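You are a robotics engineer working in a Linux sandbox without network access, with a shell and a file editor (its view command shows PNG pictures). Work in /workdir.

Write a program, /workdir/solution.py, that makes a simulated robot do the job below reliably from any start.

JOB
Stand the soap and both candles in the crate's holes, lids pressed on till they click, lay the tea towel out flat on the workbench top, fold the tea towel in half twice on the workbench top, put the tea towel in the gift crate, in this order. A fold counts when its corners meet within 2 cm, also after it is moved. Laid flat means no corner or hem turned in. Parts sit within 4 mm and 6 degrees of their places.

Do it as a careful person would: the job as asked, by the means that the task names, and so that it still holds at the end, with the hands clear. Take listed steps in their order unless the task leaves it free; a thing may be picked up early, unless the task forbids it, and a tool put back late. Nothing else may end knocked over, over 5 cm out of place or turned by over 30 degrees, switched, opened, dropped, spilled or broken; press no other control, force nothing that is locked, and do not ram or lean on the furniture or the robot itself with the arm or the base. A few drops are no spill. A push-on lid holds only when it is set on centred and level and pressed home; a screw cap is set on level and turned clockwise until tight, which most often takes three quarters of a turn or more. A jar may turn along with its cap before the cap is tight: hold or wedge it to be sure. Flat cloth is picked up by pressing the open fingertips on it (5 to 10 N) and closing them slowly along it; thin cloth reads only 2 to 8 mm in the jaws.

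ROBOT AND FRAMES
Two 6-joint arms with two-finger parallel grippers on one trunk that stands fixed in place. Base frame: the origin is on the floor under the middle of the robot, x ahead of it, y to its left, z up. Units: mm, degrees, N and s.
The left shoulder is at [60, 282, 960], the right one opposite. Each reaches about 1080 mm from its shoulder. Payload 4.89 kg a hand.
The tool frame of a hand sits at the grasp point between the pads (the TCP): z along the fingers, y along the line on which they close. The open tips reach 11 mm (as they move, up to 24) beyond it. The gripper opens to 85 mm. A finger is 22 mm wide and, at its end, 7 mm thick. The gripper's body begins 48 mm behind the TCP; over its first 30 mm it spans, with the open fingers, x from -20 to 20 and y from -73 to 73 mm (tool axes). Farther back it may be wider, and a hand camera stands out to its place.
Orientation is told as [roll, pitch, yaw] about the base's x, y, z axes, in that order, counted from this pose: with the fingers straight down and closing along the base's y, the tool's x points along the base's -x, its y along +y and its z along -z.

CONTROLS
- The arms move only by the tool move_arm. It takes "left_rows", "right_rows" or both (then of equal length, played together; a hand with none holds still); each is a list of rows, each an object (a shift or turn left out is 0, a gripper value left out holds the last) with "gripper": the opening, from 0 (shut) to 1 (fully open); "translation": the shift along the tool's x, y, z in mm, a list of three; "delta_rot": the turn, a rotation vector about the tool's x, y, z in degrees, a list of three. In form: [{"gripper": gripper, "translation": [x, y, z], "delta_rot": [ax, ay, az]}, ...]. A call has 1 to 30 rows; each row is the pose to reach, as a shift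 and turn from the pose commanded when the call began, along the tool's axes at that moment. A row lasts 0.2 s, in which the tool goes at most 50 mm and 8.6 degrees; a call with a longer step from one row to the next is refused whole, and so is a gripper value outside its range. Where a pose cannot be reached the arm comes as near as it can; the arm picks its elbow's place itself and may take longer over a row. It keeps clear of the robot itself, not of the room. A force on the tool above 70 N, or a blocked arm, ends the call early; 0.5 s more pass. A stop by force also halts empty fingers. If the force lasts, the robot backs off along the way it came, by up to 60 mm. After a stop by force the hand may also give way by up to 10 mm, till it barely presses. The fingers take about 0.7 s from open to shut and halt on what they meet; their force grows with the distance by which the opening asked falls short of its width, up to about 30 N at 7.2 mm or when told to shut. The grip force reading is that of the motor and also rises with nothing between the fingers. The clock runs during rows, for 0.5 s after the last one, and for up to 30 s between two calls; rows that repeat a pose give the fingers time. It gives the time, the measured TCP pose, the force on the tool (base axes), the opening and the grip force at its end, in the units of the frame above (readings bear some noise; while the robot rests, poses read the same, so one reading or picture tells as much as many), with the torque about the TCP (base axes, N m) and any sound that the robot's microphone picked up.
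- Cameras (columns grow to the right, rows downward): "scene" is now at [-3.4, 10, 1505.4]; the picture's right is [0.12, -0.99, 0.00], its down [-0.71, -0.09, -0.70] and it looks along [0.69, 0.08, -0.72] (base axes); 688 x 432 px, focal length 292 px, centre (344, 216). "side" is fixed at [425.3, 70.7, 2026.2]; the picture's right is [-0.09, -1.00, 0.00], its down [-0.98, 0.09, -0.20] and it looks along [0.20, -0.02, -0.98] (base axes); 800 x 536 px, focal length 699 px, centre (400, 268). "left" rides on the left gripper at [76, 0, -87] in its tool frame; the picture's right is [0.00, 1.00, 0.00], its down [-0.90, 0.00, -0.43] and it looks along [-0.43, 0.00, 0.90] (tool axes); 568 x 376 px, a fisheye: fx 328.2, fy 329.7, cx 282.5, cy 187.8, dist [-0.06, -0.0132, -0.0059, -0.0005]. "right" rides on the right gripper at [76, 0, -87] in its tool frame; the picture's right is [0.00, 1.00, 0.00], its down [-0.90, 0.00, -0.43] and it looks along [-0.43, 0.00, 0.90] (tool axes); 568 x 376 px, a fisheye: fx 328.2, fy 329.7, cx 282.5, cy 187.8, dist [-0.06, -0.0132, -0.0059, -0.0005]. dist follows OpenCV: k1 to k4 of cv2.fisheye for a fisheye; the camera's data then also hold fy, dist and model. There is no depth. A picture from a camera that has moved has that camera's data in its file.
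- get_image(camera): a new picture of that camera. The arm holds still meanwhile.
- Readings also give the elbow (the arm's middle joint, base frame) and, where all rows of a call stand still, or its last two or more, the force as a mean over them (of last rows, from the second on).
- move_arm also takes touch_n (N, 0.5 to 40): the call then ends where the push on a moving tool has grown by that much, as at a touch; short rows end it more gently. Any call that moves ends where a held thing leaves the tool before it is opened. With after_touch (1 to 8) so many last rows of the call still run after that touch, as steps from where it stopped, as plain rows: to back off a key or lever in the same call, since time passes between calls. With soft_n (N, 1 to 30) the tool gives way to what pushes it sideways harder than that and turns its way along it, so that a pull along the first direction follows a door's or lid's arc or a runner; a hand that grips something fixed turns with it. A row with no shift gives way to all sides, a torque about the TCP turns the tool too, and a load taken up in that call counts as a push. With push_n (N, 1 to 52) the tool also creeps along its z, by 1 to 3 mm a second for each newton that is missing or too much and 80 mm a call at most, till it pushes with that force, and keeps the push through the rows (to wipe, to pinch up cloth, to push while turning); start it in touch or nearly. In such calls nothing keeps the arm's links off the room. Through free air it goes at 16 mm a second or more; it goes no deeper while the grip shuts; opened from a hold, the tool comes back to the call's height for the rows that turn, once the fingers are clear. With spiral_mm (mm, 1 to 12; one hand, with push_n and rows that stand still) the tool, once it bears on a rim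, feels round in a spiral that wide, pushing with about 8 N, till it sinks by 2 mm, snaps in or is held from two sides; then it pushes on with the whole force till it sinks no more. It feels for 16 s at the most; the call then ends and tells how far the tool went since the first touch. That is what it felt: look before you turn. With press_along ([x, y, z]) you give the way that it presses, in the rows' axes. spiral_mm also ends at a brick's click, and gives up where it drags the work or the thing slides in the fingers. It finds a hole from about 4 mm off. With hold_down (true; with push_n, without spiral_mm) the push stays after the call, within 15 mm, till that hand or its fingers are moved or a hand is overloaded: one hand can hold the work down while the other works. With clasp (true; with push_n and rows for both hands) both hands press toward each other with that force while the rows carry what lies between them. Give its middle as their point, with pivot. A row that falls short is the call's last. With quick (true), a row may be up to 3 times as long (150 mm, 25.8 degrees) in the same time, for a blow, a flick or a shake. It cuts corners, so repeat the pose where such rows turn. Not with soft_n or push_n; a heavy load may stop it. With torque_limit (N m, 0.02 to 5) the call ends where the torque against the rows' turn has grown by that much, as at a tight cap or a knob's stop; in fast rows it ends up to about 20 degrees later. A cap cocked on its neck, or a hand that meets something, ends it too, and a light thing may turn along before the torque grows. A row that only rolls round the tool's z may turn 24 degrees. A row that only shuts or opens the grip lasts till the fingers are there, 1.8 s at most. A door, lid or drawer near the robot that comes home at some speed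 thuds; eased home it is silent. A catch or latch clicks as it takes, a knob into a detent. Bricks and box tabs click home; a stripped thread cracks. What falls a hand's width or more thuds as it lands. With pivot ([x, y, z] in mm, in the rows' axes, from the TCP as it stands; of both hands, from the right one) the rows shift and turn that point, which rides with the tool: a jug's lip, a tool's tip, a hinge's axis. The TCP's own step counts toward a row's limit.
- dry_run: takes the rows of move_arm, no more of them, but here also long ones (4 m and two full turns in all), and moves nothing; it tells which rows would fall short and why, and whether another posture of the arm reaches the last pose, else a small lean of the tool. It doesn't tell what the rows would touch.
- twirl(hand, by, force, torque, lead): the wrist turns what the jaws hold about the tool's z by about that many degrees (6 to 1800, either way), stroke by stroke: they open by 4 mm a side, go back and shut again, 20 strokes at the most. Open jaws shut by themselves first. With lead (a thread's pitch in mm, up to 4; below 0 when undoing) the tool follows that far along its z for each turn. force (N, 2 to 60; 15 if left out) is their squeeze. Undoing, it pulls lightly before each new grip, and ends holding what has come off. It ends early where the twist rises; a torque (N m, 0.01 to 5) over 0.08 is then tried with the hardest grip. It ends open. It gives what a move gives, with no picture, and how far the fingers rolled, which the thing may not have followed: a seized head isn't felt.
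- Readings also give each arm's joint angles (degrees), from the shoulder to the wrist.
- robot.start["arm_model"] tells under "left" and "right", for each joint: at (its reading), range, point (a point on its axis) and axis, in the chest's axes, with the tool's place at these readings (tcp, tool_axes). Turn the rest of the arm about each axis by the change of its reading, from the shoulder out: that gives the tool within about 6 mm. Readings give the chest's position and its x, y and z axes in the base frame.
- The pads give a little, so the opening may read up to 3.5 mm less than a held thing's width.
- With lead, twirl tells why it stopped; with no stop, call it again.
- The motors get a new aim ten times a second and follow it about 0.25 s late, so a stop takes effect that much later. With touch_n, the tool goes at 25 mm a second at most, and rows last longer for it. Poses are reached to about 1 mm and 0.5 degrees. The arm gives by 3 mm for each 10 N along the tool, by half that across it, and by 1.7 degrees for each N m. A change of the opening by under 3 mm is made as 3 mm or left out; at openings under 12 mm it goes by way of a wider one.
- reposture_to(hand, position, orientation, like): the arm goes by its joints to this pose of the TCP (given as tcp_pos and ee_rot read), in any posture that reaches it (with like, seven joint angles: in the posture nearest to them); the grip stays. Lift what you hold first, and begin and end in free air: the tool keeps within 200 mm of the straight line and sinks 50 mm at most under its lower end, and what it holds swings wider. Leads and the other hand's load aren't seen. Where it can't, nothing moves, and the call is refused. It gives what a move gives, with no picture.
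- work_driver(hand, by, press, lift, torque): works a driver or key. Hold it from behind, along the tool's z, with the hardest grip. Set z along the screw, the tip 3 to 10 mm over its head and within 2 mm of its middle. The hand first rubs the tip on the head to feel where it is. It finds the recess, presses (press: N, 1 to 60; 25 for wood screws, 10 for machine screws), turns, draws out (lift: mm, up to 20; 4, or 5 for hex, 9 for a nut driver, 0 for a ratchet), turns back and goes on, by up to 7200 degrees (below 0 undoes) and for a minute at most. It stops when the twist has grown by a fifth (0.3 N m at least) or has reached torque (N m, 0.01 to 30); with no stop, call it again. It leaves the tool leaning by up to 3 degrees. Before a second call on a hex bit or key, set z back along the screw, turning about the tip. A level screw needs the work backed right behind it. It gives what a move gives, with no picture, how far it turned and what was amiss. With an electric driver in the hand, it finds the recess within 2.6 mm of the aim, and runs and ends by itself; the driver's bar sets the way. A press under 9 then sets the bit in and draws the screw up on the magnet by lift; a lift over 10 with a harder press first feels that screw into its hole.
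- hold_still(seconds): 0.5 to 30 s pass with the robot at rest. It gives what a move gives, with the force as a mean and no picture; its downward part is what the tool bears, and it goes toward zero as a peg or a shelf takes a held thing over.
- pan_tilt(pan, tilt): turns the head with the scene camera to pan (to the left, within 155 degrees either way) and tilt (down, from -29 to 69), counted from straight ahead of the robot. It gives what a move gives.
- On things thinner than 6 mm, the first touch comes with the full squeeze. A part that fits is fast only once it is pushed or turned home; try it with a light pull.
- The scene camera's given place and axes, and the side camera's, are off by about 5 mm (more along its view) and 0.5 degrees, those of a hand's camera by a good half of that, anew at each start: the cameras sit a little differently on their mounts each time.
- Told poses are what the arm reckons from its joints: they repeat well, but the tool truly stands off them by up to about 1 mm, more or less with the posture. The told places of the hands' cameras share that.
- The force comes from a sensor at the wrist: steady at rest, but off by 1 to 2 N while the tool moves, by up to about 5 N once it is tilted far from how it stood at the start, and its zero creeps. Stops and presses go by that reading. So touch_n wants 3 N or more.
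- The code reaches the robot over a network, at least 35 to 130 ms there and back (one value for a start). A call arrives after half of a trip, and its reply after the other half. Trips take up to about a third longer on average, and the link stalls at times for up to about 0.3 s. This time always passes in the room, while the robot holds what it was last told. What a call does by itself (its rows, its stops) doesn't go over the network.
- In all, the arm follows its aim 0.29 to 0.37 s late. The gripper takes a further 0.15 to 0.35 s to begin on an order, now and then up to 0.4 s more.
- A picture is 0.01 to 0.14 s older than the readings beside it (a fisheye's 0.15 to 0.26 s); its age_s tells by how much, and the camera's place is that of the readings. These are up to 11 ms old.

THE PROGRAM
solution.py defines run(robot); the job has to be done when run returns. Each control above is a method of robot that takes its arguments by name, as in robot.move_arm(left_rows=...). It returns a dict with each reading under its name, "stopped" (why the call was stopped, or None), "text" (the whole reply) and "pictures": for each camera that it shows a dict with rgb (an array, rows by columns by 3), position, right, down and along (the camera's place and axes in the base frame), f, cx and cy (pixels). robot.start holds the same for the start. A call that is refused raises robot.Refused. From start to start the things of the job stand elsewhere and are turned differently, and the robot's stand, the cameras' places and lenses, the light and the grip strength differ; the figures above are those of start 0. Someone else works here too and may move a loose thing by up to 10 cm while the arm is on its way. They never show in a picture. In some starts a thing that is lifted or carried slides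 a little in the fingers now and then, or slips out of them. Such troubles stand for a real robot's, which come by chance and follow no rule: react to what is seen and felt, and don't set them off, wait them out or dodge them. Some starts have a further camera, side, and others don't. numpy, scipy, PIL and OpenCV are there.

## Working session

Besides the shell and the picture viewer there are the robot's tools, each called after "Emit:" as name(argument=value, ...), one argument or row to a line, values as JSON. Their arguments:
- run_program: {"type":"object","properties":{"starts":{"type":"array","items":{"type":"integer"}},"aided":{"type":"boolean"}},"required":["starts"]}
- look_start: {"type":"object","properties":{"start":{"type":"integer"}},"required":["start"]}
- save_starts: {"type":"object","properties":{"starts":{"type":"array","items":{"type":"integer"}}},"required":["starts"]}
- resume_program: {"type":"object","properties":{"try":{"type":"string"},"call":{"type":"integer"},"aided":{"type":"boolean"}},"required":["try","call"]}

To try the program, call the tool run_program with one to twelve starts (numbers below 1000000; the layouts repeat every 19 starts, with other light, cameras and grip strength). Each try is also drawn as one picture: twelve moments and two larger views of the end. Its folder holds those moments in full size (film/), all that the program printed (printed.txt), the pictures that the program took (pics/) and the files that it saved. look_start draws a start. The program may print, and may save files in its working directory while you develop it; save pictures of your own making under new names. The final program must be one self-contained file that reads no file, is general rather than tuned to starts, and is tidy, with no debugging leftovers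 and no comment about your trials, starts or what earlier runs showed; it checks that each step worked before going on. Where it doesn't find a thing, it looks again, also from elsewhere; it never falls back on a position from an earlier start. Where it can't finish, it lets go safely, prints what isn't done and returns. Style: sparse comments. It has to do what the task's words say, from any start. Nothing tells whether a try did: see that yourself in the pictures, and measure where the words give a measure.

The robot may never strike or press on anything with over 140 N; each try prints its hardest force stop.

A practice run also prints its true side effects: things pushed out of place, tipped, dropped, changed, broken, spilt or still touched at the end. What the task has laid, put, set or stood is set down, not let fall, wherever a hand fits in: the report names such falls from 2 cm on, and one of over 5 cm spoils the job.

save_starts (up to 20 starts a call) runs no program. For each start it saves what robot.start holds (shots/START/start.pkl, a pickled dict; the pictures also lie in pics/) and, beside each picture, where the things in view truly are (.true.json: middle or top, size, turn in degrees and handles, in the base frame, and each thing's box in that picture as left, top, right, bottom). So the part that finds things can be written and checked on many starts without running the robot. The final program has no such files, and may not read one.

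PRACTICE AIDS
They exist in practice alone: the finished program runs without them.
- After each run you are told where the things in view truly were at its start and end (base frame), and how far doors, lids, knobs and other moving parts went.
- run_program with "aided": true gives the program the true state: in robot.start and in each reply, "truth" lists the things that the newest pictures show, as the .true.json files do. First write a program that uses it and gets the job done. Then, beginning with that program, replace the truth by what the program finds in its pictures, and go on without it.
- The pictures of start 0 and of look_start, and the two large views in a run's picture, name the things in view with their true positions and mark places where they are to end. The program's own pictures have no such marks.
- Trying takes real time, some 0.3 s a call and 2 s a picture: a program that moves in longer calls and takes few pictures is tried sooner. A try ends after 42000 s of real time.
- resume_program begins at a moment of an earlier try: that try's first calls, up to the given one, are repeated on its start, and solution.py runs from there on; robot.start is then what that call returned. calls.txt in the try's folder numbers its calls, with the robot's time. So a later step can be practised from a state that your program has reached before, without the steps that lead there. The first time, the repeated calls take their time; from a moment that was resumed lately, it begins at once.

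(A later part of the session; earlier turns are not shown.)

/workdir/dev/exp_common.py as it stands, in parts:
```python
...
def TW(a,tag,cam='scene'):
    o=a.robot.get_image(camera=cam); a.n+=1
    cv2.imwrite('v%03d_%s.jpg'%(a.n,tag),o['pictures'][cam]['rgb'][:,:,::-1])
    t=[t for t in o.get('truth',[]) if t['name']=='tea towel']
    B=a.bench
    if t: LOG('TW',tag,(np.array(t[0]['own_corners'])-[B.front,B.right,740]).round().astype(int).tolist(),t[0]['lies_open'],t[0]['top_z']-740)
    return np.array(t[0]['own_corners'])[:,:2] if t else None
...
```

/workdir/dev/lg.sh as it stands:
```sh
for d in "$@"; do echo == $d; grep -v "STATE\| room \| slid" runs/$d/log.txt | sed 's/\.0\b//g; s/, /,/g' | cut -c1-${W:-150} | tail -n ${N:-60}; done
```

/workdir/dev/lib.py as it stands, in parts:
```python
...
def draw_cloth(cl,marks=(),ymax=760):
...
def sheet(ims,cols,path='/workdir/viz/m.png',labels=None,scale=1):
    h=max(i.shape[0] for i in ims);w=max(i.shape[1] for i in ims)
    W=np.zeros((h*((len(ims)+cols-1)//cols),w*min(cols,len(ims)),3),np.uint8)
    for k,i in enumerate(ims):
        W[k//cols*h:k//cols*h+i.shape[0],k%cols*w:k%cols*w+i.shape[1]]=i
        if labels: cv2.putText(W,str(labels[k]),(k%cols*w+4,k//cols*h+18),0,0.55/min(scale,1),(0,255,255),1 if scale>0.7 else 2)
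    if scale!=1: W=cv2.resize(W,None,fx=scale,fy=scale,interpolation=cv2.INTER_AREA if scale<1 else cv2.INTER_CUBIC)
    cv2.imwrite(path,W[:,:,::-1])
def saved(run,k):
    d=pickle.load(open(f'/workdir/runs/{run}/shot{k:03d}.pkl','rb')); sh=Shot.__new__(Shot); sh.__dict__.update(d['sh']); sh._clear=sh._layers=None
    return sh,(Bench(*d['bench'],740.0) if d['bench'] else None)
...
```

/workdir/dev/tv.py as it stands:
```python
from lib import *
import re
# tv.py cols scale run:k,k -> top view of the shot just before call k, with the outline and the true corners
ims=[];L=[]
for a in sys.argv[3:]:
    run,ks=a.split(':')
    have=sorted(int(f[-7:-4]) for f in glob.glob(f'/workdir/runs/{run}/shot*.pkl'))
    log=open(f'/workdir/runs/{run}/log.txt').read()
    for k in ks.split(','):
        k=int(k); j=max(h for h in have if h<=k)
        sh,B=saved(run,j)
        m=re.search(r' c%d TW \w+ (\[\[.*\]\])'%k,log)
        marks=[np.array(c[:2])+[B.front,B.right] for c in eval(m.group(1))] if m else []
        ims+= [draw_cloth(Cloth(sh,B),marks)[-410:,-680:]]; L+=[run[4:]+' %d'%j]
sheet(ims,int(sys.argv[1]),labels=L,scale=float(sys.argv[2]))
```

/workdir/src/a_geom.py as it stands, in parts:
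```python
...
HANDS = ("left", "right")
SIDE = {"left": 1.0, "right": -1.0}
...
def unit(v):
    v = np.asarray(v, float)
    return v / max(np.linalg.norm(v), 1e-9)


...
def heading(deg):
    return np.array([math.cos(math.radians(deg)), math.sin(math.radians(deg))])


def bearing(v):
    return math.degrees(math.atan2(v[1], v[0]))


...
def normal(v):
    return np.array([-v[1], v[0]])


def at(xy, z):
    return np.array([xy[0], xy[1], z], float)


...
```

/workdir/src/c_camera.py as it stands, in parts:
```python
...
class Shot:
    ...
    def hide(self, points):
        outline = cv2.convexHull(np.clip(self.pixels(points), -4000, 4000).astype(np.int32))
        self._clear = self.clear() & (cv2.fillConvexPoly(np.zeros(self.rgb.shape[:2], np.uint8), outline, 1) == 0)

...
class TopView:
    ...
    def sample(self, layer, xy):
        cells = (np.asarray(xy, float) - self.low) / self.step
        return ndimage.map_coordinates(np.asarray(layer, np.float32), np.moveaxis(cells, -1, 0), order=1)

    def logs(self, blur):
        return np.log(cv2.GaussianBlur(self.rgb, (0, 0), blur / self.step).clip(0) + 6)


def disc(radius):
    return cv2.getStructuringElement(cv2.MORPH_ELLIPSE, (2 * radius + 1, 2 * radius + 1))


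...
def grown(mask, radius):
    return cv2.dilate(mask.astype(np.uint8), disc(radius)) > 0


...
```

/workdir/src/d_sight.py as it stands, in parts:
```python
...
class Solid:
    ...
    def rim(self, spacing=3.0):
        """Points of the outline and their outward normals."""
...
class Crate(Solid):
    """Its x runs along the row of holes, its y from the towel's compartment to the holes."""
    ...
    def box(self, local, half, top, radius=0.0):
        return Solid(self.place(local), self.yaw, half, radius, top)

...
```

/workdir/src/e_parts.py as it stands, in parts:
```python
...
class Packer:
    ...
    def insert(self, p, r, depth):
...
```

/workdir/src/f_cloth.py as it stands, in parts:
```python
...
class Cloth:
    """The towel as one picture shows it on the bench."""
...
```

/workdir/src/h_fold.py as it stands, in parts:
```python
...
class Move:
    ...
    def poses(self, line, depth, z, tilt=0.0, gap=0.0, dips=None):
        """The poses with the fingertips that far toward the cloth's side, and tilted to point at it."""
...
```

View /workdir/viz/m.png

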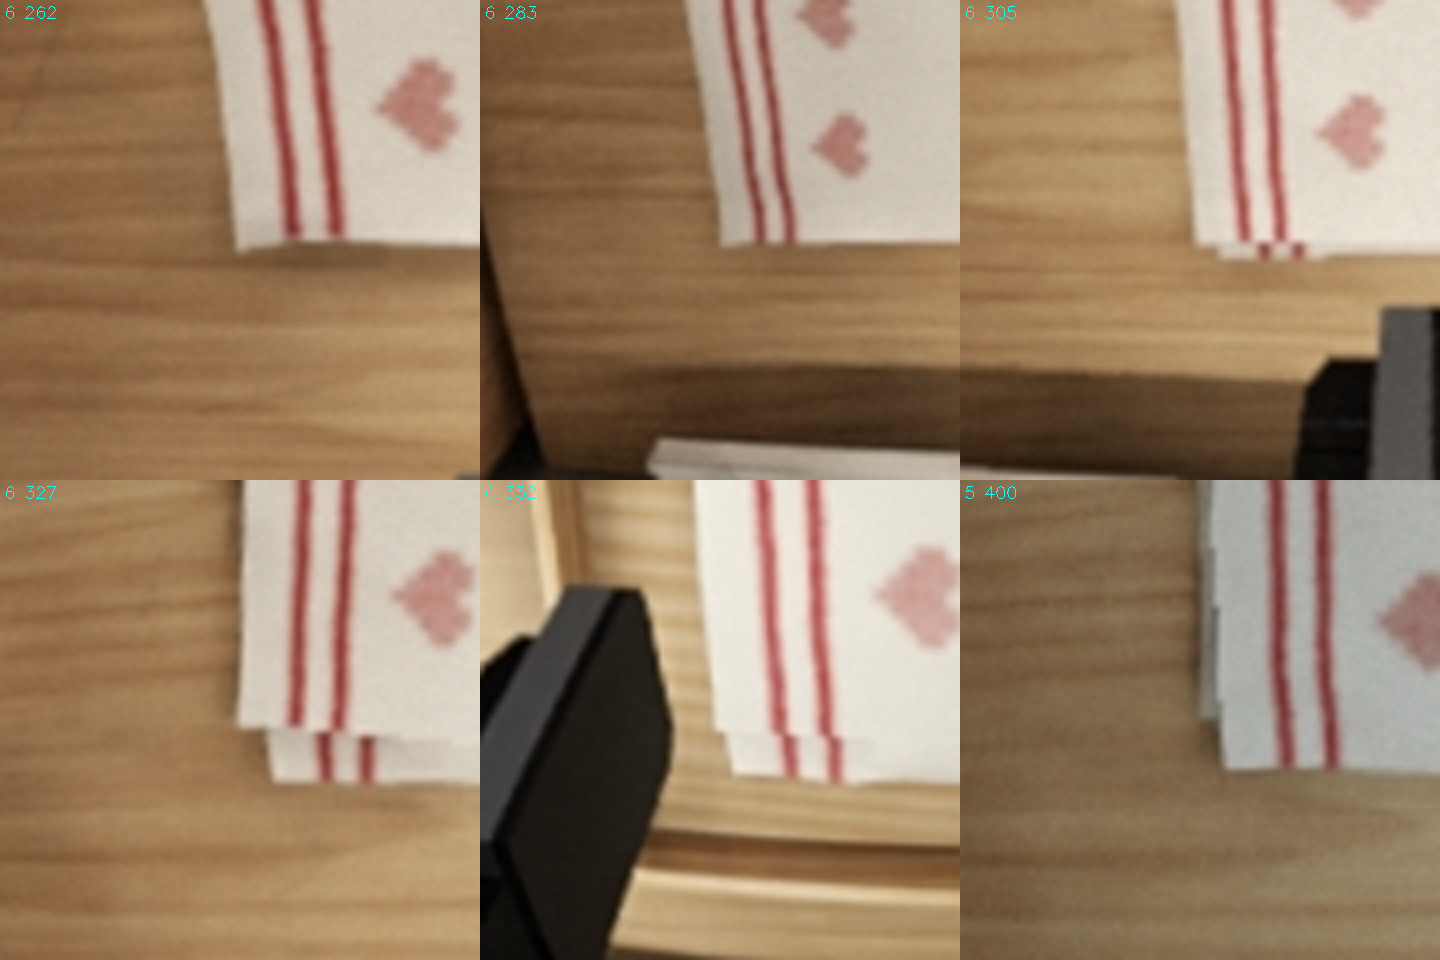

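```bash
cd /workdir/dev; cat > halves.py <<'E'
from lib import *
import re
LAB='1:169:R 10:119:R 10:348:R 11:184:L 3:179:R 3:259:R 3:350:R 4:118:L 4:162:L 4:304:L 4:349:R 6:147:R 7:129:R 7:197:R 7:434:L 7:467:L 7:557:L'.split()
def cases():
    for a in LAB:
        run,k,lab=a.split(':'); run='031_start'+run; k=int(k)
        have=sorted(int(f[-7:-4]) for f in glob.glob(f'/workdir/runs/{run}/shot*.pkl'))
        log=open(f'/workdir/runs/{run}/log.txt').read()
        st=eval(re.search(r'STATE (.*)',log).group(1)); crate=Crate(st['crate'][:2],st['crate'][2])
        out=[]
        for j in (k,min(h for h in have if h>k)):
            sh,B=saved(run,j); rim=crate.box((0,0),(160,160),0).rim(40)[0]; sh.hide([at(xy,z) for xy in rim for z in (740,800)]); out.append(sh)
        yield a,lab,out,B
if __name__=='__main__':
    ims=[];L=[]
    for a,lab,shs,B in cases():
        for sh in shs:
            c=Cloth(sh,B); ims.append(draw_cloth(c)[-370:-40,-660:-20]); L.append(a)
    sheet(ims,6,labels=L,scale=.5)
E
python3 halves.py
```

```text
(no output)
```

View /workdir/viz/m.png

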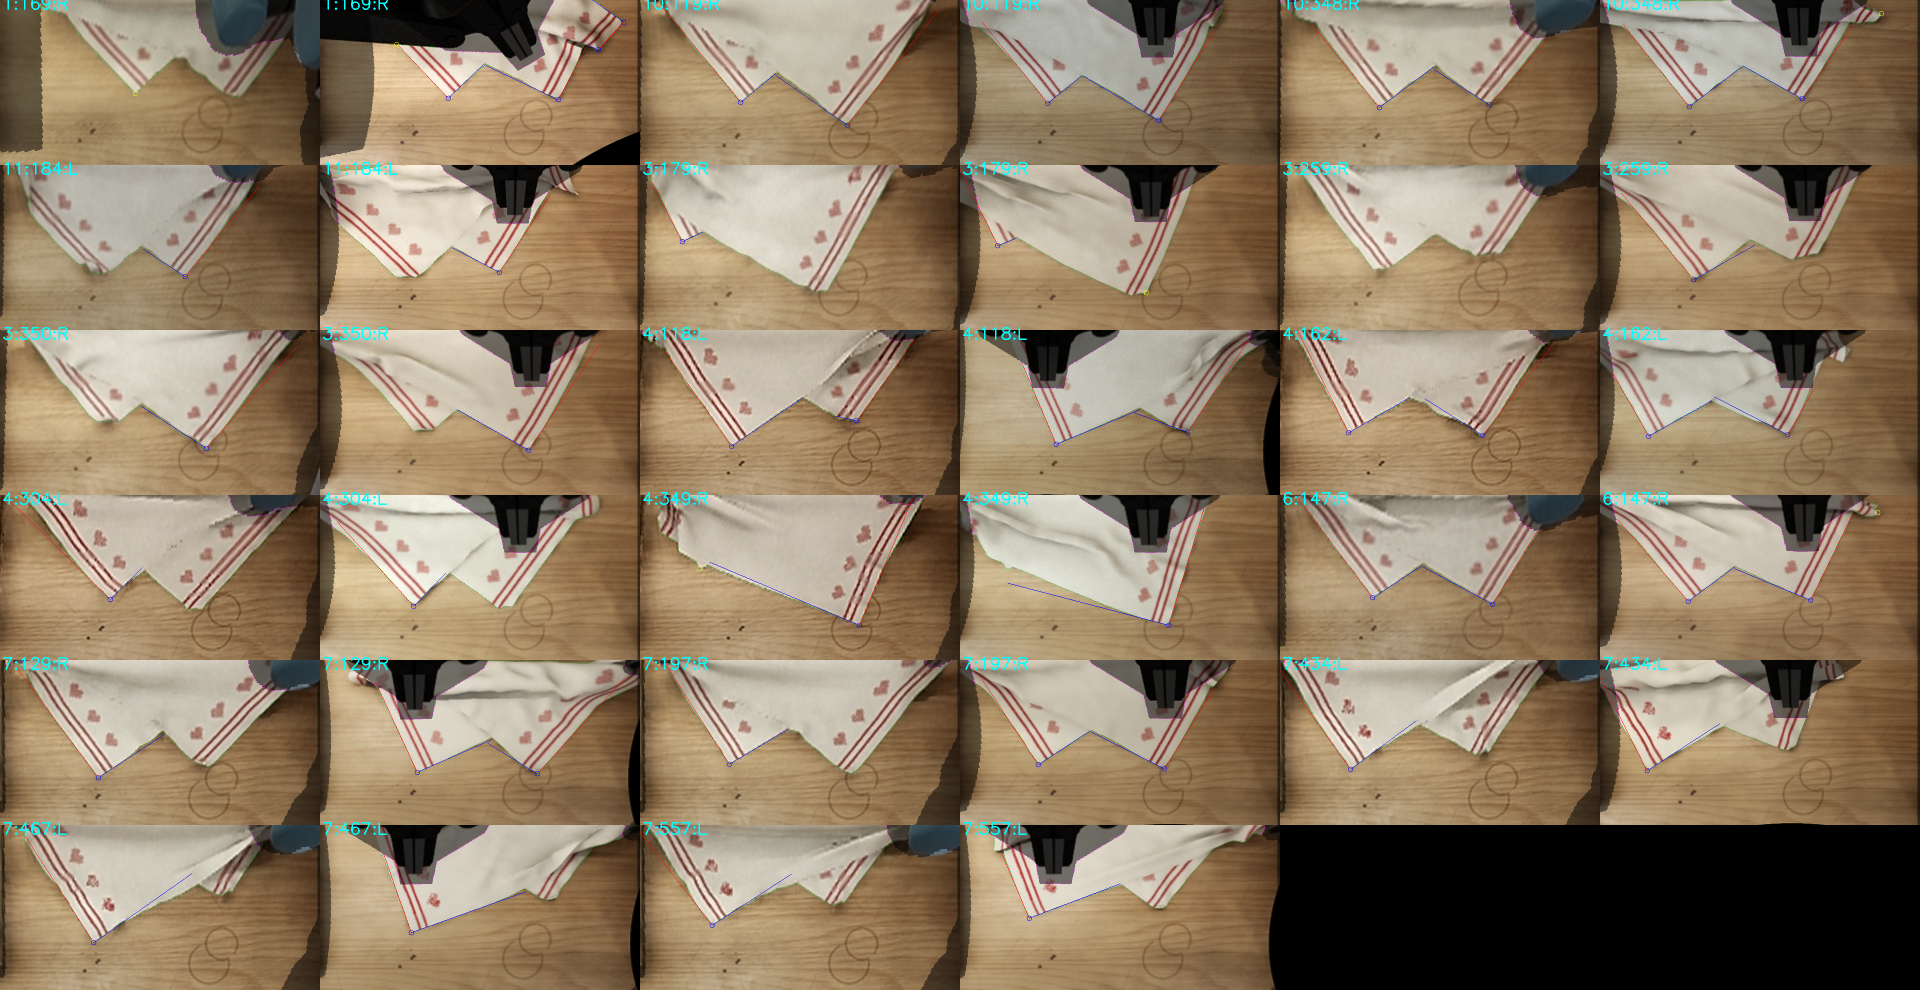

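```bash
cd /workdir/dev; cat > /tmp/h2.py <<'E'
import sys; sys.path.insert(0,'/workdir/dev')
from halves import *
ims=[];L=[]
for a,lab,(sh,_),B in cases():
    c=Cloth(sh,B); y=(sh.poses['left'][0][1]+sh.poses['right'][0][1])/2
    rim=c.outline[c.real]
    tips={h:min((p for p in rim if 50<SIDE[h]*(p[1]-y)<200),key=lambda p:p[0]) for h in HANDS}
    between=rim[(rim[:,1]>=tips['right'][1])&(rim[:,1]<=tips['left'][1])&(rim[:,0]<B.front+270)]
    notch=between[np.argmax(-(between-tips['right'])@normal(unit(tips['left']-tips['right'])))]
    light=c.view.logs(1.0)[...,0]
    dark=cv2.morphologyEx(light,cv2.MORPH_BLACKHAT,disc(5))*(~grown(c.red>0.1,2)&~grown(~(c.mask&c.seen),4))
    dark=dark.clip(0,0.06)
    out={};ink={}
    for h in HANDS:
        b=bearing(notch-tips[h]); best=0
        for turn in range(-14,15,2):
            w=heading(b+turn)
            for off in range(-8,9,2):
                pts=notch+off*normal(w)+np.arange(10,150,2.)[:,None]*w
                best=max(best,c.view.sample(dark,pts).mean())
        out[h]=best*1000
        aside=SIDE[h]*(c.view.y-y); half=c.mask&c.seen&(aside>0)&(aside<200)
        ink[h]=np.clip(c.red[half]-0.05,0,0.3).sum()+1
    print(a,'front %4.0f ink %5.2f line %5.1f %5.1f'%(tips['right'][0]-tips['left'][0],(ink['left']-ink['right'])/sum(ink.values()),out['left'],out['right']))
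    im=np.dstack([(dark*4000).astype(np.uint8)]*3); im[c.red>0.15]=(120,0,0); im[~(c.mask&c.seen)]=(0,0,70)
    for p in (notch,*tips.values()): cv2.circle(im,tuple(int(t) for t in (p-c.view.low)[::-1]),4,(0,255,0))
    ims.append(np.ascontiguousarray(im[:,:760][::-1,::-1][-390:-70,-660:-20]));L.append(a)
sheet(ims,5,labels=L,scale=.55)
E
python3 /tmp/h2.py
```

```text
1:169:R front   -7 ink -0.25 line   2.4  19.8
10:119:R front  -44 ink -0.35 line   3.0  15.9
10:348:R front    4 ink -0.29 line   5.6  11.8
11:184:L front   -5 ink -0.19 line  17.9   5.0
3:179:R front  -64 ink -0.89 line   2.2   8.2
3:259:R front   26 ink -0.29 line   4.9  13.1
3:350:R front  -54 ink -0.58 line   4.8  24.2
4:118:L front   48 ink  0.17 line  31.9   5.5
4:162:L front   -8 ink -0.04 line  26.8   7.3
4:304:L front  -20 ink  0.05 line  18.1   7.2
4:349:R front  -82 ink -0.77 line   3.1  13.0
6:147:R front  -12 ink -0.14 line   6.4  19.7
7:129:R front   22 ink -0.02 line   7.4  15.1
7:197:R front  -20 ink -0.26 line   5.2  21.1
7:434:L front   28 ink -0.12 line  43.0   5.4
7:467:L front   86 ink  0.39 line  11.4   4.9
7:557:L front   39 ink  0.22 line  25.1   6.3
```

View /workdir/viz/m.png

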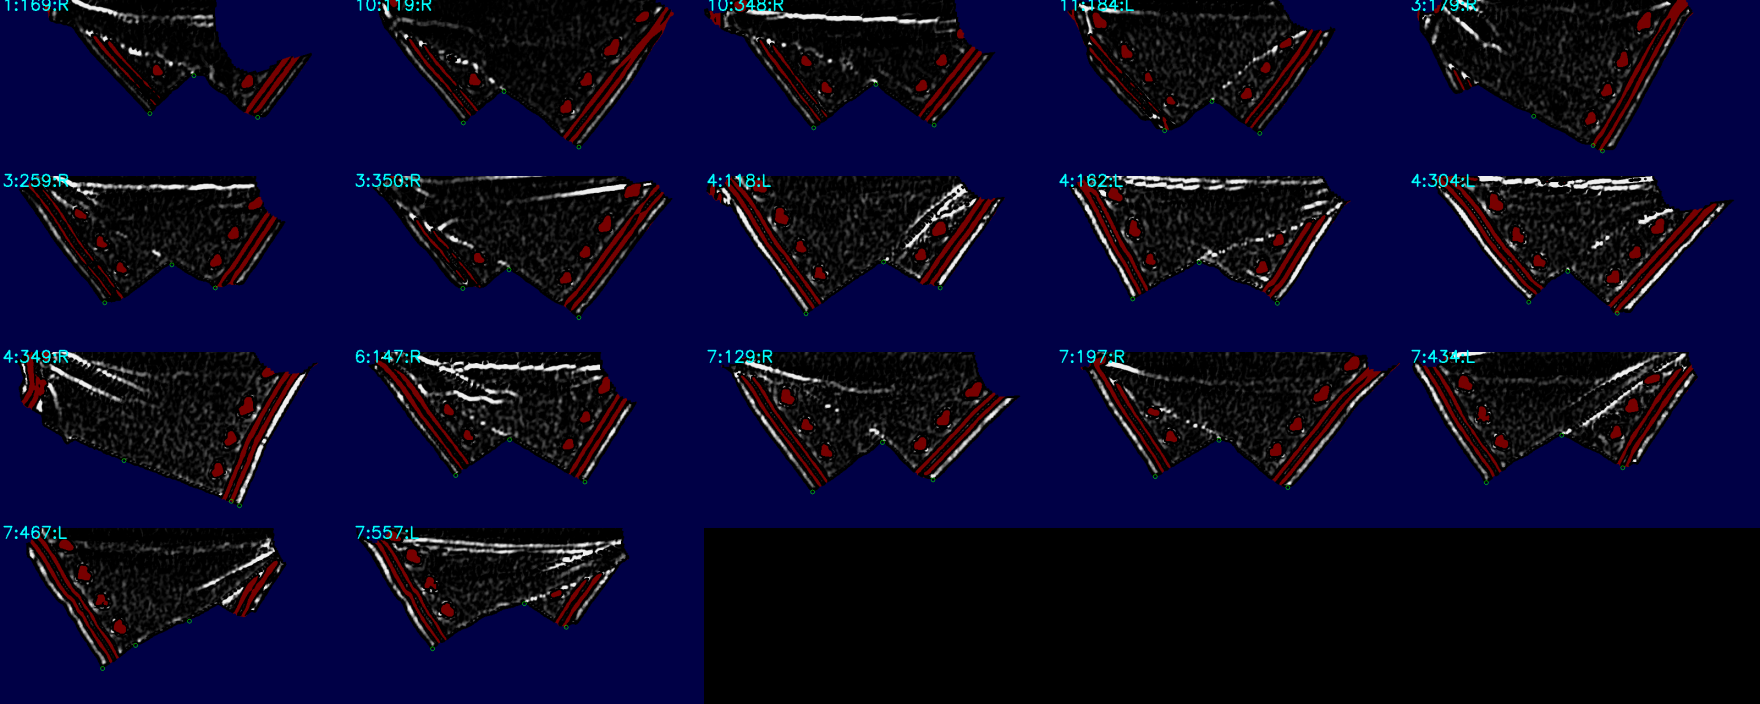

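```bash
cd /workdir; for s in 1 3 5 6 7 10; do echo == $s; grep -B9 -A3 " wiped" runs/031_start$s/log.txt | grep "TW before\|TW survey\|frame\|span" | sed 's/\.0\b//g; s/, /,/g' | cut -c1-110 | awk '!seen[$0]++' | head -34; done 2>&1 | grep -v frame | head -120
```

```text
== 1
== 3
265 c123 span 474.1 True [[0,-3,0],[0,5,-0]] [2.5,2.5]
271 c126 span 477 True [[1,-4,-0],[0,5,-0]] [2.5,2.5]
280 c130 TW before [[320,208,100],[343,612,265],[323,484,124],[353,78,332]] 0.2 341
303 c138 TW survey [[205,204,1],[-7,618,1],[158,486,1],[-41,104,-78]] 0.5 18
327 c148 TW survey [[341,196,1],[186,640,1],[344,486,1],[89,144,9]] 0.6 25
444 c192 span 419 True [[0,-4,0],[1,5,1]] [3.6,2.5]
450 c195 span 419.1 True [[0,-3,-0],[0,4,-0]] [3.6,2.5]
458 c199 TW before [[343,176,61],[332,542,156],[334,564,288],[333,96,317]] 0.1 346
480 c207 TW survey [[252,176,1],[119,576,1],[-6,522,-186],[-9,88,-39]] 0.6 28
503 c217 TW survey [[341,172,1],[289,582,1],[-19,580,-25],[24,108,1]] 0.9 26
524 c229 TW survey [[341,160,1],[343,584,1],[19,610,1],[20,134,1]] 1 24
705 c296 span 470.4 True [[0,-3,-0],[-0,4,-0]] [2,2.5]
711 c299 span 471.5 True [[0,-4,-0],[-1,4,0]] [2,2.5]
720 c303 TW before [[333,134,66],[308,570,124],[376,550,248],[354,98,323]] 0.1 335
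742 c311 TW survey [[226,124,1],[168,568,1],[72,544,4],[-1,90,13]] 0.7 15
764 c320 TW survey [[340,118,1],[310,574,1],[206,552,3],[112,100,11]] 0.8 19
890 c363 span 442.2 True [[0,-2,-0],[0,4,0]] [2.5,2.5]
895 c366 span 441.6 True [[1,-2,-1],[-1,3,1]] [2.5,2.5]
904 c370 TW before [[361,90,54],[333,544,61],[337,570,304],[344,104,307]] 0.1 331
925 c378 TW survey [[262,86,1],[246,544,1],[-8,566,-44],[-8,106,-46]] 0.9 9
== 5
438 c197 span 487.7 True [[1,-4,0],[-1,3,-0]] [2,4]
443 c200 span 488 True [[0,-4,0],[-1,4,-1]] [2,4]
453 c204 TW before [[352,526,307],[350,64,197],[372,150,272],[338,414,64]] 0.2 325
476 c212 TW survey [[-38,488,-83],[92,74,1],[-22,150,-109],[194,414,2]] 0.4 26
503 c222 TW survey [[72,456,15],[342,74,1],[46,60,1],[344,416,3]] 0.6 29
545 c236 span 459.6 True [[1,-2,0],[-1,3,-1]] [2.4,2]
550 c239 span 459.5 True [[-0,-3,0],[-1,4,-1]] [2.4,2]
560 c243 TW before [[346,512,325],[356,38,305],[346,36,31],[358,506,40]] 0.1 329
592 c257 TW survey [[-8,500,-58],[-20,40,-49],[266,34,2],[256,512,1]] 0.9 5
612 c266 TW survey [[16,558,1],[-22,90,-44],[270,40,2],[338,512,1]] 1 5
632 c275 TW survey [[20,530,1],[-4,56,1],[324,38,2],[346,514,1]] 1 4
729 c323 span 433.2 True [[0,-3,0],[-1,3,-0]] [1.6,2.4]
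734 c326 span 432.7 True [[0,-3,0],[-0,2,-1]] [1.6,2.4]
744 c330 TW before [[388,494,44],[338,42,44],[330,30,332],[360,490,300]] 0.2 332
767 c338 TW survey [[226,524,2],[252,48,1],[-2,76,19],[-20,498,-86]] 0.8 19
788 c347 TW survey [[330,520,4],[344,46,1],[20,36,1],[6,508,1]] 1 7
807 c356 TW survey [[340,518,4],[346,46,1],[22,38,1],[14,512,1]] 1 7
== 6
357 c160 span 446.8 True [[1,-4,1],[1,4,0]] [2.4,2.4]
363 c163 span 447.1 True [[1,-4,1],[1,4,0]] [2.4,2.4]
372 c167 TW before [[346,572,338],[328,100,313],[352,98,55],[332,572,57]] 0.1 338
398 c178 TW survey [[-12,566,-64],[-16,112,-48],[226,108,1],[212,576,1]] 0.8 10
429 c193 TW survey [[26,576,1],[32,108,1],[324,104,1],[320,580,1]] 1 9
568 c245 span 426.3 True [[0,-3,-0],[1,3,-0]] [2.7,2.4]
574 c248 span 427 True [[0,-3,0],[1,4,-0]] [2.7,2.4]
584 c252 TW before [[352,110,319],[356,550,302],[306,584,74],[352,128,51]] 0.1 340
611 c263 TW survey [[-24,110,-47],[-16,572,-85],[226,602,2],[254,134,15]] 0.8 15
635 c275 TW survey [[12,120,1],[-2,592,1],[324,606,2],[336,130,11]] 1 11
653 c284 TW survey [[14,122,1],[6,596,1],[332,606,1],[336,130,11]] 1 11
== 7
302 c142 span 427.7 True [[-0,-4,-0],[-0,3,0]] [2.3,2.3]
308 c145 span 427.5 True [[-0,-3,-0],[-0,3,0]] [2.3,2.3]
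318 c149 TW before [[328,322,169],[371,526,61],[339,564,303],[348,102,322]] 0.2 338
340 c157 TW survey [[109,316,1],[213,538,1],[7,560,1],[8,96,3]] 0.4 32
366 c167 TW survey [[237,316,1],[316,544,1],[79,526,1],[257,94,1]] 0.4 35
490 c210 span 433.5 True [[0,-3,0],[-1,4,-0]] [2.9,2.3]
495 c213 span 434.2 True [[0,-4,0],[-1,3,0]] [2.9,2.3]
504 c217 TW before [[328,108,308],[341,570,306],[351,582,75],[352,108,47]] 0.1 333
527 c225 TW survey [[8,110,1],[-6,542,-49],[224,590,1],[264,116,1]] 0.8 11
547 c234 TW survey [[79,108,1],[5,548,1],[321,590,4],[342,114,1]] 0.9 19
610 c263 span 432.4 True [[0,-2,0],[-1,2,1]] [2.9,2]
616 c266 span 433.3 True [[-0,-4,0],[-1,4,0]] [2.9,2]
625 c270 TW before [[322,120,22],[315,576,54],[331,550,325],[350,108,313]] 0.1 327
648 c278 TW survey [[253,112,1],[235,580,6],[-35,552,-53],[-30,120,-56]] 0.8 16
676 c293 TW survey [[335,108,1],[324,580,6],[3,576,1],[12,102,11]] 1 12
697 c305 TW survey [[338,108,1],[337,582,6],[16,580,1],[17,108,11]] 1 12
733 c319 span 447.1 True [[0,-4,-0],[-1,4,0]] [2,2.9]
738 c322 span 446.4 True [[0,-4,0],[-1,3,0]] [2,2.9]
747 c326 TW before [[346,108,309],[347,560,309],[378,570,39],[323,108,26]] 0.1 325
769 c334 TW survey [[-19,100,3],[-21,554,25],[253,576,12],[270,102,1]] 0.9 29
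789 c343 TW survey [[70,102,5],[55,562,27],[325,576,12],[338,102,1]] 0.9 27
1146 c480 span 441.8 True [[1,-3,1],[-0,3,0]] [2.3,2.9]
1151 c483 span 442.8 True [[1,-4,0],[-0,4,0]] [2.3,2.9]
1160 c487 TW before [[332,572,303],[340,108,304],[317,96,93],[366,546,52]] 0.1 330
1182 c495 TW survey [[-15,564,-48],[-29,106,-11],[225,84,1],[256,546,13]] 0.8 15
1212 c510 TW survey [[9,556,1],[3,90,4],[325,80,1],[332,550,8]] 1 10
1238 c525 TW survey [[12,550,1],[14,86,4],[335,80,1],[335,552,8]] 1 10
1372 c572 span 461.6 True [[1,-3,0],[-1,3,0]] [2.9,2]
1378 c575 span 461.9 True [[1,-3,1],[-0,3,-0]] [2.9,2]
== 10
313 c132 span 449.8 True [[0,-3,0],[0,3,-0]] [2.5,2.8]
318 c135 span 450.1 True [[0,-3,-0],[1,3,-0]] [2.5,2.8]
327 c139 TW before [[330,106,307],[332,580,302],[342,582,54],[345,114,45]] 0.1 332
349 c147 TW survey [[-19,112,-45],[-17,572,-60],[211,586,1],[201,124,3]] 0.8 18
380 c162 TW survey [[35,104,5],[20,574,3],[313,588,1],[295,118,3]] 0.9 17
516 c210 span 472.9 True [[0,-4,-0],[1,5,0]] [3.7,2.5]
522 c213 span 472.3 True [[0,-3,-0],[1,4,-0]] [3.7,2.5]
531 c217 TW before [[362,540,178],[347,88,286],[335,184,125],[347,594,306]] 0.2 339
554 c225 TW survey [[120,540,2],[23,104,3],[163,200,16],[-26,586,-54]] 0.5 28
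579 c235 TW survey [[336,542,2],[193,100,4],[340,196,15],[119,594,3]] 0.6 27
619 c249 span 453.1 True [[0,-2,-0],[1,3,-1]] [2.8,2.8]
625 c252 span 455 True [[-0,-2,-0],[1,3,-0]] [2.8,2.8]
634 c256 TW before [[329,580,326],[354,126,312],[346,114,45],[322,580,53]] 0.1 327
657 c264 TW survey [[-3,568,-49],[-51,158,-3],[250,120,15],[234,588,11]] 0.8 17
686 c279 TW survey [[-5,584,1],[11,112,1],[323,118,15],[318,590,10]] 1 15
708 c291 TW survey [[12,594,1],[13,120,1],[329,118,13],[334,590,10]] 1 13
889 c363 span 432.5 True [[-0,-3,0],[1,4,0]] [1.6,2.5]
894 c366 span 432.6 True [[-0,-3,-0],[1,4,-0]] [1.6,2.5]
903 c370 TW before [[325,98,55],[356,568,43],[306,582,308],[326,120,298]] 0.1 328
925 c378 TW survey [[265,100,1],[263,574,1],[-31,582,-27],[-17,124,-45]] 0.9 10
955 c393 TW survey [[333,100,1],[334,574,1],[11,578,11],[11,112,7]] 1 11
981 c408 TW survey [[337,102,1],[337,578,1],[14,578,11],[15,112,7]] 1 11
1127 c470 span 445.6 True [[0,-3,0],[1,3,0]] [1.9,2.5]
1132 c473 span 446.7 True [[-0,-3,-0],[1,4,0]] [1.9,2.5]
1142 c477 TW before [[348,122,305],[350,570,311],[341,566,19],[331,102,52]] 0.1 326
1164 c485 TW survey [[-54,148,-50],[-31,576,-47],[255,578,1],[229,106,1]] 0.8 16
1194 c500 TW survey [[5,114,16],[11,582,12],[334,578,1],[318,104,1]] 1 16
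1222 c515 TW survey [[17,110,16],[14,578,12],[337,580,1],[330,106,1]] 1 16
1308 c550 span 443.9 True [[-0,-3,-0],[1,4,-0]] [2.5,1.9]
```

```bash
cd /workdir/dev; python3 tv.py 4 0.72 031_start6:178,193 031_start10:147,162 031_start7:334,343,225,234 031_start3:378,386 031_start10:264,291
```

```text
(no output)
```

View /workdir/viz/m.png

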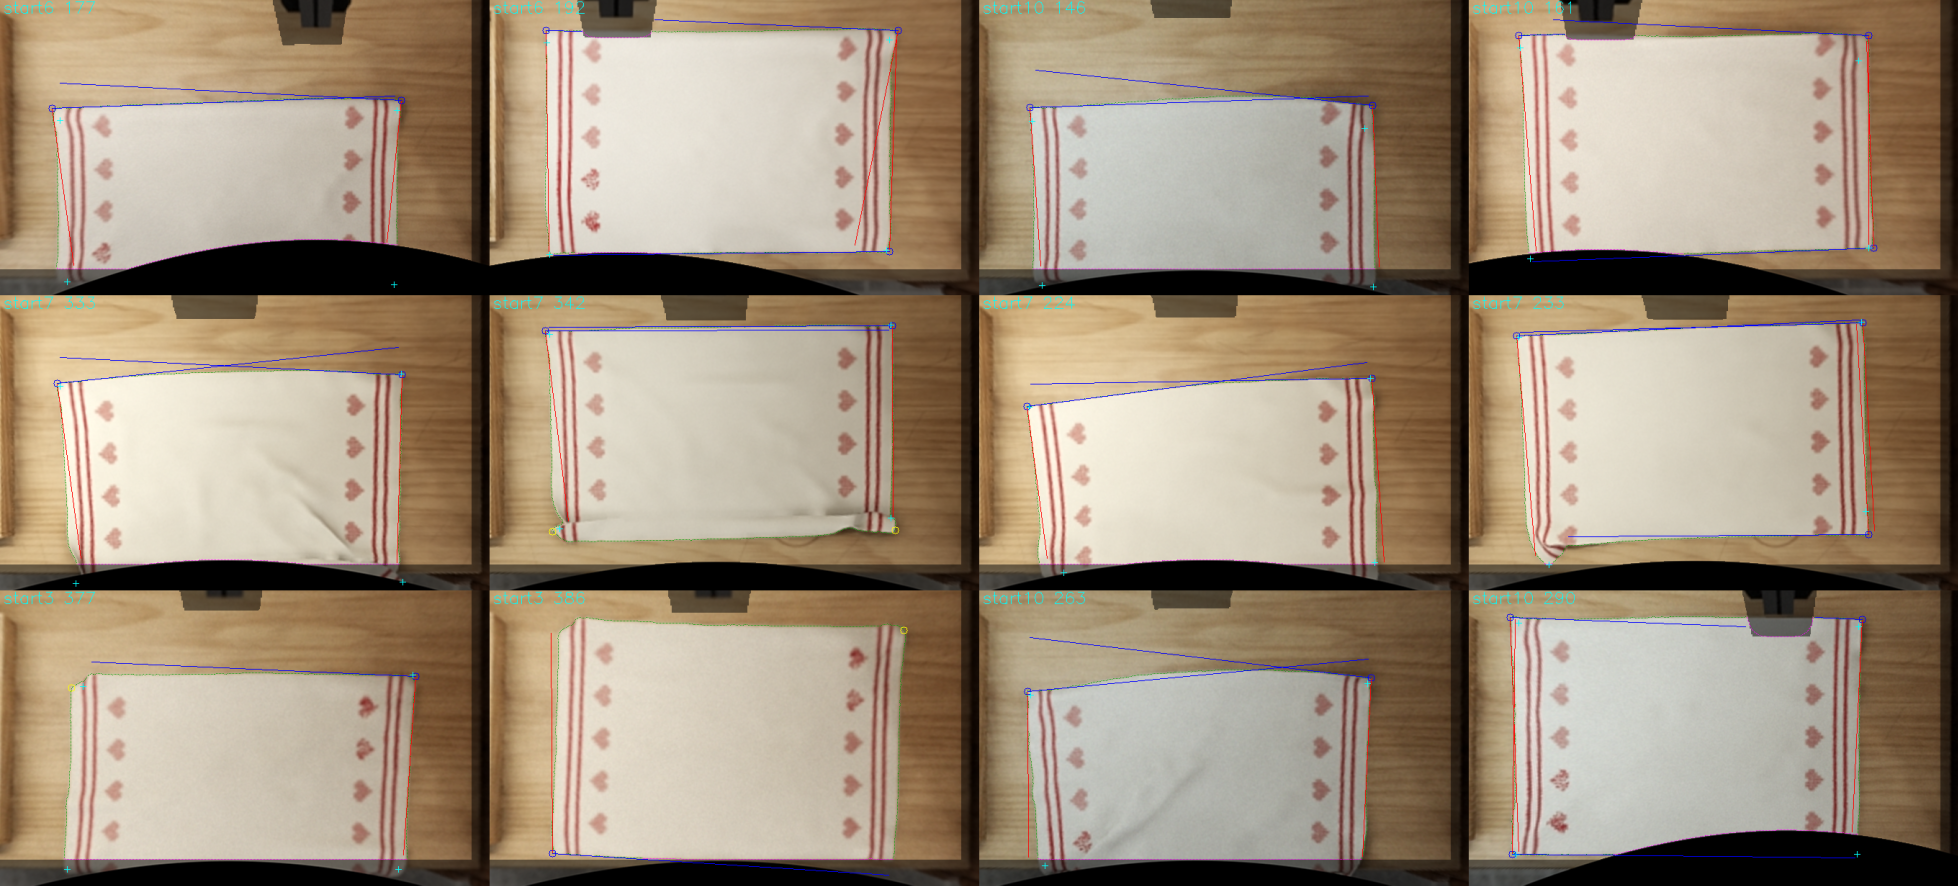

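```bash
cd /workdir; for s in 0 4 9 11; do echo == $s; n=$(grep -n "was not found" runs/031_start$s/log.txt | grep "the towel was not" | tail -n 14 | head -1 | cut -d: -f1); python3 - <<E
import re
L=[l.strip().replace('.0','').replace(', ',',')[:140] for l in open('/workdir/runs/031_start$s/log.txt')]
k=max(i for i,l in enumerate(L) if ' TW ' in l and 'trouble' not in l)
print('\n'.join(L[k-7:k+3]))
E
done; echo; N=14 bash dev/lg.sh 031_start2 031_start8
```

```text
== 0
321 c186 TW hang [[153,357,317],[237,360,60],[108,331,155],[194,313,588]] 0.1 593
321 c186 end [231,330,44]
335 c190 TW trail [[142,152,158],[261,302,4],[139,155,1],[191,116,424]] 0.2 433
343 c194 take left [183.9,326] False 55 0 []
355 c196 pinched left 7.3
366 c199 span 443.7 True [[-1,-4,-0],[-0,4,0]] [2.3,2.3]
371 c202 span 445.9 True [[-1,-4,-2],[-1,4,-0]] [2.3,2.3]
380 c206 TW before [[345,242,107],[388,591,249],[321,494,135],[353,93,336]] 0.2 340
412 c219 TROUBLE the towel was not found
412 c220 TW trouble [[-155,417,-733],[-24,359,-739],[-28,82,-739],[11,379,-736]] 0.2 -681
== 4
1212 c495 TW hang [[196,316,140],[210,303,547],[198,345,395],[212,396,113]] 0.1 592
1212 c495 end [213,330,76]
1228 c499 TW trail [[148,272,1],[202,111,354],[192,159,197],[230,323,3]] 0.1 401
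1236 c503 take left [170.7,336] False 55 0 []
1247 c505 pinched left 3.1
1258 c508 span 467.8 True [[-0,-4,-0],[-0,3,0]] [3.1,3.1]
1264 c511 span 470 True [[-0,-3,-0],[0,3,0]] [3.1,3.1]
1273 c515 TW before [[338,507,114],[336,90,272],[354,188,177],[364,596,298]] 0.1 340
1305 c528 TROUBLE the towel was not found
1305 c529 TW trouble [[-98,268,-732],[-8,442,-730],[-48,486,-739],[-34,327,-737]] 0.2 -682
== 9
256 c126 TW hang [[175,257,323],[250,291,48],[128,383,135],[186,299,584]] 0.1 597
256 c126 end [241,330,66]
270 c130 TW trail [[201,23,155],[248,356,11],[60,207,2],[186,108,397]] 0.2 415
280 c134 take left [251.1,353.9] False 55 0 []
291 c136 pinched left 6
302 c139 span 469.6 True [[-0,-5,-0],[1,4,-1]] [2.4,2.4]
308 c142 span 474.8 True [[0,-5,1],[1,6,-1]] [2.4,2.4]
318 c146 TW before [[309,211,103],[359,604,273],[306,491,149],[354,70,325]] 0.2 341
350 c159 TROUBLE the towel was not found
350 c160 TW trouble [[-16,577,-738],[27,520,-737],[-72,781,-739],[-73,624,-739]] 0.2 -690
== 11
549 c232 TW hang [[275,334,114],[137,352,363],[183,364,570],[166,304,177]] 0.1 595
549 c232 end [275,330,114]
564 c236 TW trail [[226,350,4],[132,80,130],[189,170,334],[165,212,2]] 0.1 367
573 c240 take left [230.5,352.1] True 42 0 [[-2,-1]]
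579 c242 pinched left 2.5
591 c245 span 458.9 True [[1,-2,1],[-0,3,-1]] [2.5,2.8]
597 c248 span 466.6 True [[1,-3,0],[-0,3,-0]] [2.5,2.8]
605 c252 TW before [[332,594,325],[340,182,121],[340,150,322],[338,416,102]] 0.1 343
638 c265 TROUBLE the towel was not found
638 c266 TW trouble [[17,524,-739],[-71,244,-723],[28,120,-696],[91,414,-739]] 0.4 -695

== 031_start2
92 c48 soft -0.4
98 c52 survey [0,0,0] 5
110 c58 aim lid 67 [0.5,0.8] -0.1
112 c59 touch 1.5
114 c60 press 1.3
124 c65 lid 26 -0.2 snap
127 c68 survey [0,0,0] 5
140 c74 aim lid 57 [0.8,0.2] 0.1
142 c75 touch 1.6
144 c76 press 1.4
153 c81 lid 26 1 None
158 c84 survey [0,0,0] 5
199 c103 TROUBLE the crate was not seen
212 c110 TROUBLE the crate was not seen
== 031_start8
471 c242 TW trouble [[27,558,1],[168,158,2],[277,36,2],[343,498,4]] 0.9 18
486 c251 TROUBLE the towel was not found
486 c252 TW trouble [[27,558,1],[168,158,2],[277,36,2],[343,498,4]] 0.9 18
500 c261 TROUBLE the towel was not found
500 c262 TW trouble [[27,558,1],[168,158,2],[277,36,2],[343,498,4]] 0.9 18
515 c271 TROUBLE the towel was not found
515 c272 TW trouble [[27,558,1],[168,158,2],[277,36,2],[343,498,4]] 0.9 18
530 c281 TROUBLE the towel was not found
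530 c282 TW trouble [[27,558,1],[168,158,2],[277,36,2],[343,498,4]] 0.9 18
546 c291 TROUBLE the towel was not found
546 c292 TW trouble [[27,558,1],[168,158,2],[277,36,2],[343,498,4]] 0.9 18
561 c301 TROUBLE the towel was not found
561 c302 TW trouble [[27,558,1],[168,158,2],[277,36,2],[343,498,4]] 0.9 18
561 c302 TROUBLE the towel could not be laid flat
```

```bash
cd /workdir; cat dev/fake.py dev/f2.py dev/par.sh; grep -h "STATE" runs/031_start*/log.txt | sed 's/.*bench/bench/; s/.mounts.*//' 
```

```text
from lib import *
import builtins
g=Arms.play.__globals__
g['LOG']=lambda *a:None; g['TW']=lambda *a:None
class FR:
    start={}
    class Refused(Exception): pass
class FA(Arms):
    def __init__(s,B):
        super().__init__(FR); s.bench=B; s.state={'stopped':None}; s.least=1e9; s.rows=0; s.taut=None
        for h in HANDS: s.put(h,np.array([B.front-70,SIDE[h]*330,1060.]),tool()); s.state[h+'_finger_gap']=85; s.state[h+'_wrist_force']=[0,0,0]
    def put(s,h,p,r):
        s.state[h+'_tcp_pos']=np.array(p); s.state[h+'_ee_rot']=Rotation.from_matrix(r@FINGERS_DOWN.T).as_euler('xyz',degrees=True)
    def play(s,rows,**o):
        for row in rows:
            s.least=min(s.least,s.clearance(row)); s.rows+=1
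            for h,(p,r,*gp) in row.items():
                s.put(h,p,r)
                if gp: s.state[h+"_finger_gap"]=max(gp[0],2.4)
            if 'touch_n' in o and s.taut and dist(s.pos('left'),s.pos('right'))>s.taut[0]: s.taut.pop(0); return 'touch'
    def fingers(s,gaps,**o):
        for h,v in gaps.items(): s.state[h+'_finger_gap']=max(v[-1],2.4)
    def call(s,*a,**k): return s.state
    def shot(s,c): return 'shot'
def benches():
    return sorted({(round(true_bench(s).front),round(true_bench(s).right)) for s in range(19)})
def world(f,r):
    B=Bench(f,r,740.); a=FA(B); P=Packer(a); P.crate=Crate((f+210,r+640+153),90); B.loose=P.crate.walls(); return B,a,P
def corner(B,x,y,inw,left=True):
    e,h=heading(inw+45),heading(inw-45)
    return Corner(np.array([B.front+x,B.right+y],float),heading(inw),*( (h,e) if left else (e,h)),(80,80))
class FC:
    found=True
    def __init__(s,cs): s.corners=cs
    def covers(s,xy): return [True]
    def end_toward(s,w): return max(s.corners,key=lambda c:c.tip@w)

def _ex(s,cs):
    s.corners=cs; s.outline=np.array([c.tip+d for c in cs for d in ([0,0],[40,60],[90,100],[150,110])]).repeat(30,0); s.real=np.ones(len(s.outline),bool); s.middle=s.outline.mean(0) if cs else 0
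FC.__init__=_ex
FC.rim_at=lambda s,t:Corner(t,heading(-80))
from fake import *
import traceback,time
class FF:
    def __init__(s,B,x0,y0,dx,dy):
        o=np.array([B.front+x0,B.right+y0]); s.corners=o+np.array([[0,0],[dx,0],[dx,dy],[0,dy]]); s.cloth=s
    middle=Frame.middle
    def measures(s,*a): return True
    def matches(s,e): return True
def step(name,f,out,a):
    a.least=1e9; t=time.time()
    try: f(); out.append('%s %.0f(%.0fs)'%(name,a.least,time.time()-t))
    except Exception as e: out.append('%s FAIL %s @%s'%(name,str(e)[:30],' '.join('%s:%d'%(q.name,q.lineno) for q in traceback.extract_tb(e.__traceback__)[2:-1])))
which=sys.argv[2].split(',') if len(sys.argv)>2 else os.environ.get('STEPS','edge,lay,wipe,f1,f2,crate').split(',')
for s in range(int(sys.argv[1]),19,2):
    B=true_bench(s); a=FA(B); P=Packer(a); P.crate=true_crate(s); P.filled={k:[True]*len(v) for k,v in P.filled.items()}
    P.left_limit=lambda:B.right+986
    home=P.crate; pend=[]; out=[]; g['LOG']=lambda *v:None
    def lac():
        if pend: P.crate=pend.pop()
        assert a.look('left',at(P.crate.xy,766),330,0); B.loose=P.crate.walls()+P.packed(); return type('S',(),{'hand':'left'})
    real=P.slide_crate
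    def slide(goal,w): pend[:]=[goal,P.crate]; real(goal,w); pend.clear()
    P.slide_crate=slide; P.look_at_crate=lac; B.loose=P.crate.walls()+P.packed()
    of=a.fingers
    def fing(gaps,**o):
        of(gaps,**o)
        if pend and gaps.get('left')==[0.0]*3: a.state['left_finger_gap']=6
    a.fingers=fing
    step('room',lambda:(P.park('right'),P.make_room(640)),out,a)
    S=Spreader(a,P); F=Folder(a,P); logs=[]
    g['LOG']=lambda *v:logs.append(v)
    le=S.left_end()-B.right; y0=le-300-239
    cs=[Corner(np.array([B.front+16,B.right+y0]),heading(45),heading(0),heading(90)),Corner(np.array([B.front+16,B.right+y0+478]),heading(-45),heading(0),heading(-90))]
    S.cloth_in=lambda sh:FC(cs)
    if 'edge' in which:
        step('survey',lambda:S.survey(),out,a)
        step('edge',lambda:S.take_long_edge(FC(cs),True) or 1/0,out,a)
        a.taut=[464,464]
        step('lay',lambda:S.lay(S.stretch()),out,a); S.held.clear()
    if 'wipe' in which:
        step('wipe',lambda:(S.survey(),S.wipe({h:(np.array([B.front+225,B.right+y]),np.array([B.front+320,B.right+y])) for h,y in(('right',y0+23),('left',y0+455))})),out,a)
    fr=FF(B,16,y0,326,478); F.cloth_in=lambda sh:fr; g['Frame']=lambda c:c
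    if 'f1' in which: step('f1',lambda:(F.survey(),F.fold_once(fr)),out,a); F.held.clear()
    fr=FF(B,16,le-130-239,326,239)
    if 'f2' in which: step('f2',lambda:(F.survey(),F.fold_again(fr)),out,a); F.held.clear()
    fr=FF(B,85,210,168,239)
    if 'crate' in which: step('crate',lambda:(F.survey(),F.put_in_crate(fr),P.park('right'),P.park('left')),out,a)
    step('home',lambda:(P.slide_crate(home,10),P.park('left')),out,a)
    info=[v for v in logs if v[0] in("line","bring")]
    print('%2d'%s,round(B.front),round(B.right),' '.join(out),str(info).replace(' ','').replace("'",''),flush=True)
export OMP_NUM_THREADS=1 OPENBLAS_NUM_THREADS=1; (timeout 500 python3 $1 0 > /tmp/a0.txt 2>&1 &  timeout 500 python3 $1 1 > /tmp/a1.txt 2>&1; wait); cat /tmp/a0.txt /tmp/a1.txt | sort | cut -c1-260
bench': (567.0, -530.0), 'crate': [763.9, 260.0, 91.4], 
bench': (519.0, -377.0), 'crate': [717.9, 342.8, 181.0], 
bench': (420.0, -477.5), 'crate': [604.6, 323.0, 269.7], 
bench': (468.0, -378.5), 'crate': [669.5, 415.6, 89.4], 
bench': (465.0, -480.5), 'crate': [651.0, 310.8, 268.9], 
bench': (517.5, -476.0), 'crate': [715.0, 328.9, 86.5], 
bench': (514.5, -480.5), 'crate': [702.8, 240.7, 180.4], 
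bench': (418.5, -429.5), 'crate': [616.9, 362.5, 90.2], 
bench': (417.0, -528.5), 'crate': [613.6, 264.6, 90.7], 
bench': (516.0, -480.5), 'crate': [717.7, 311.2, 90.3], 
bench': (468.0, -479.0), 'crate': [675.1, 308.5, 357.8], 
```

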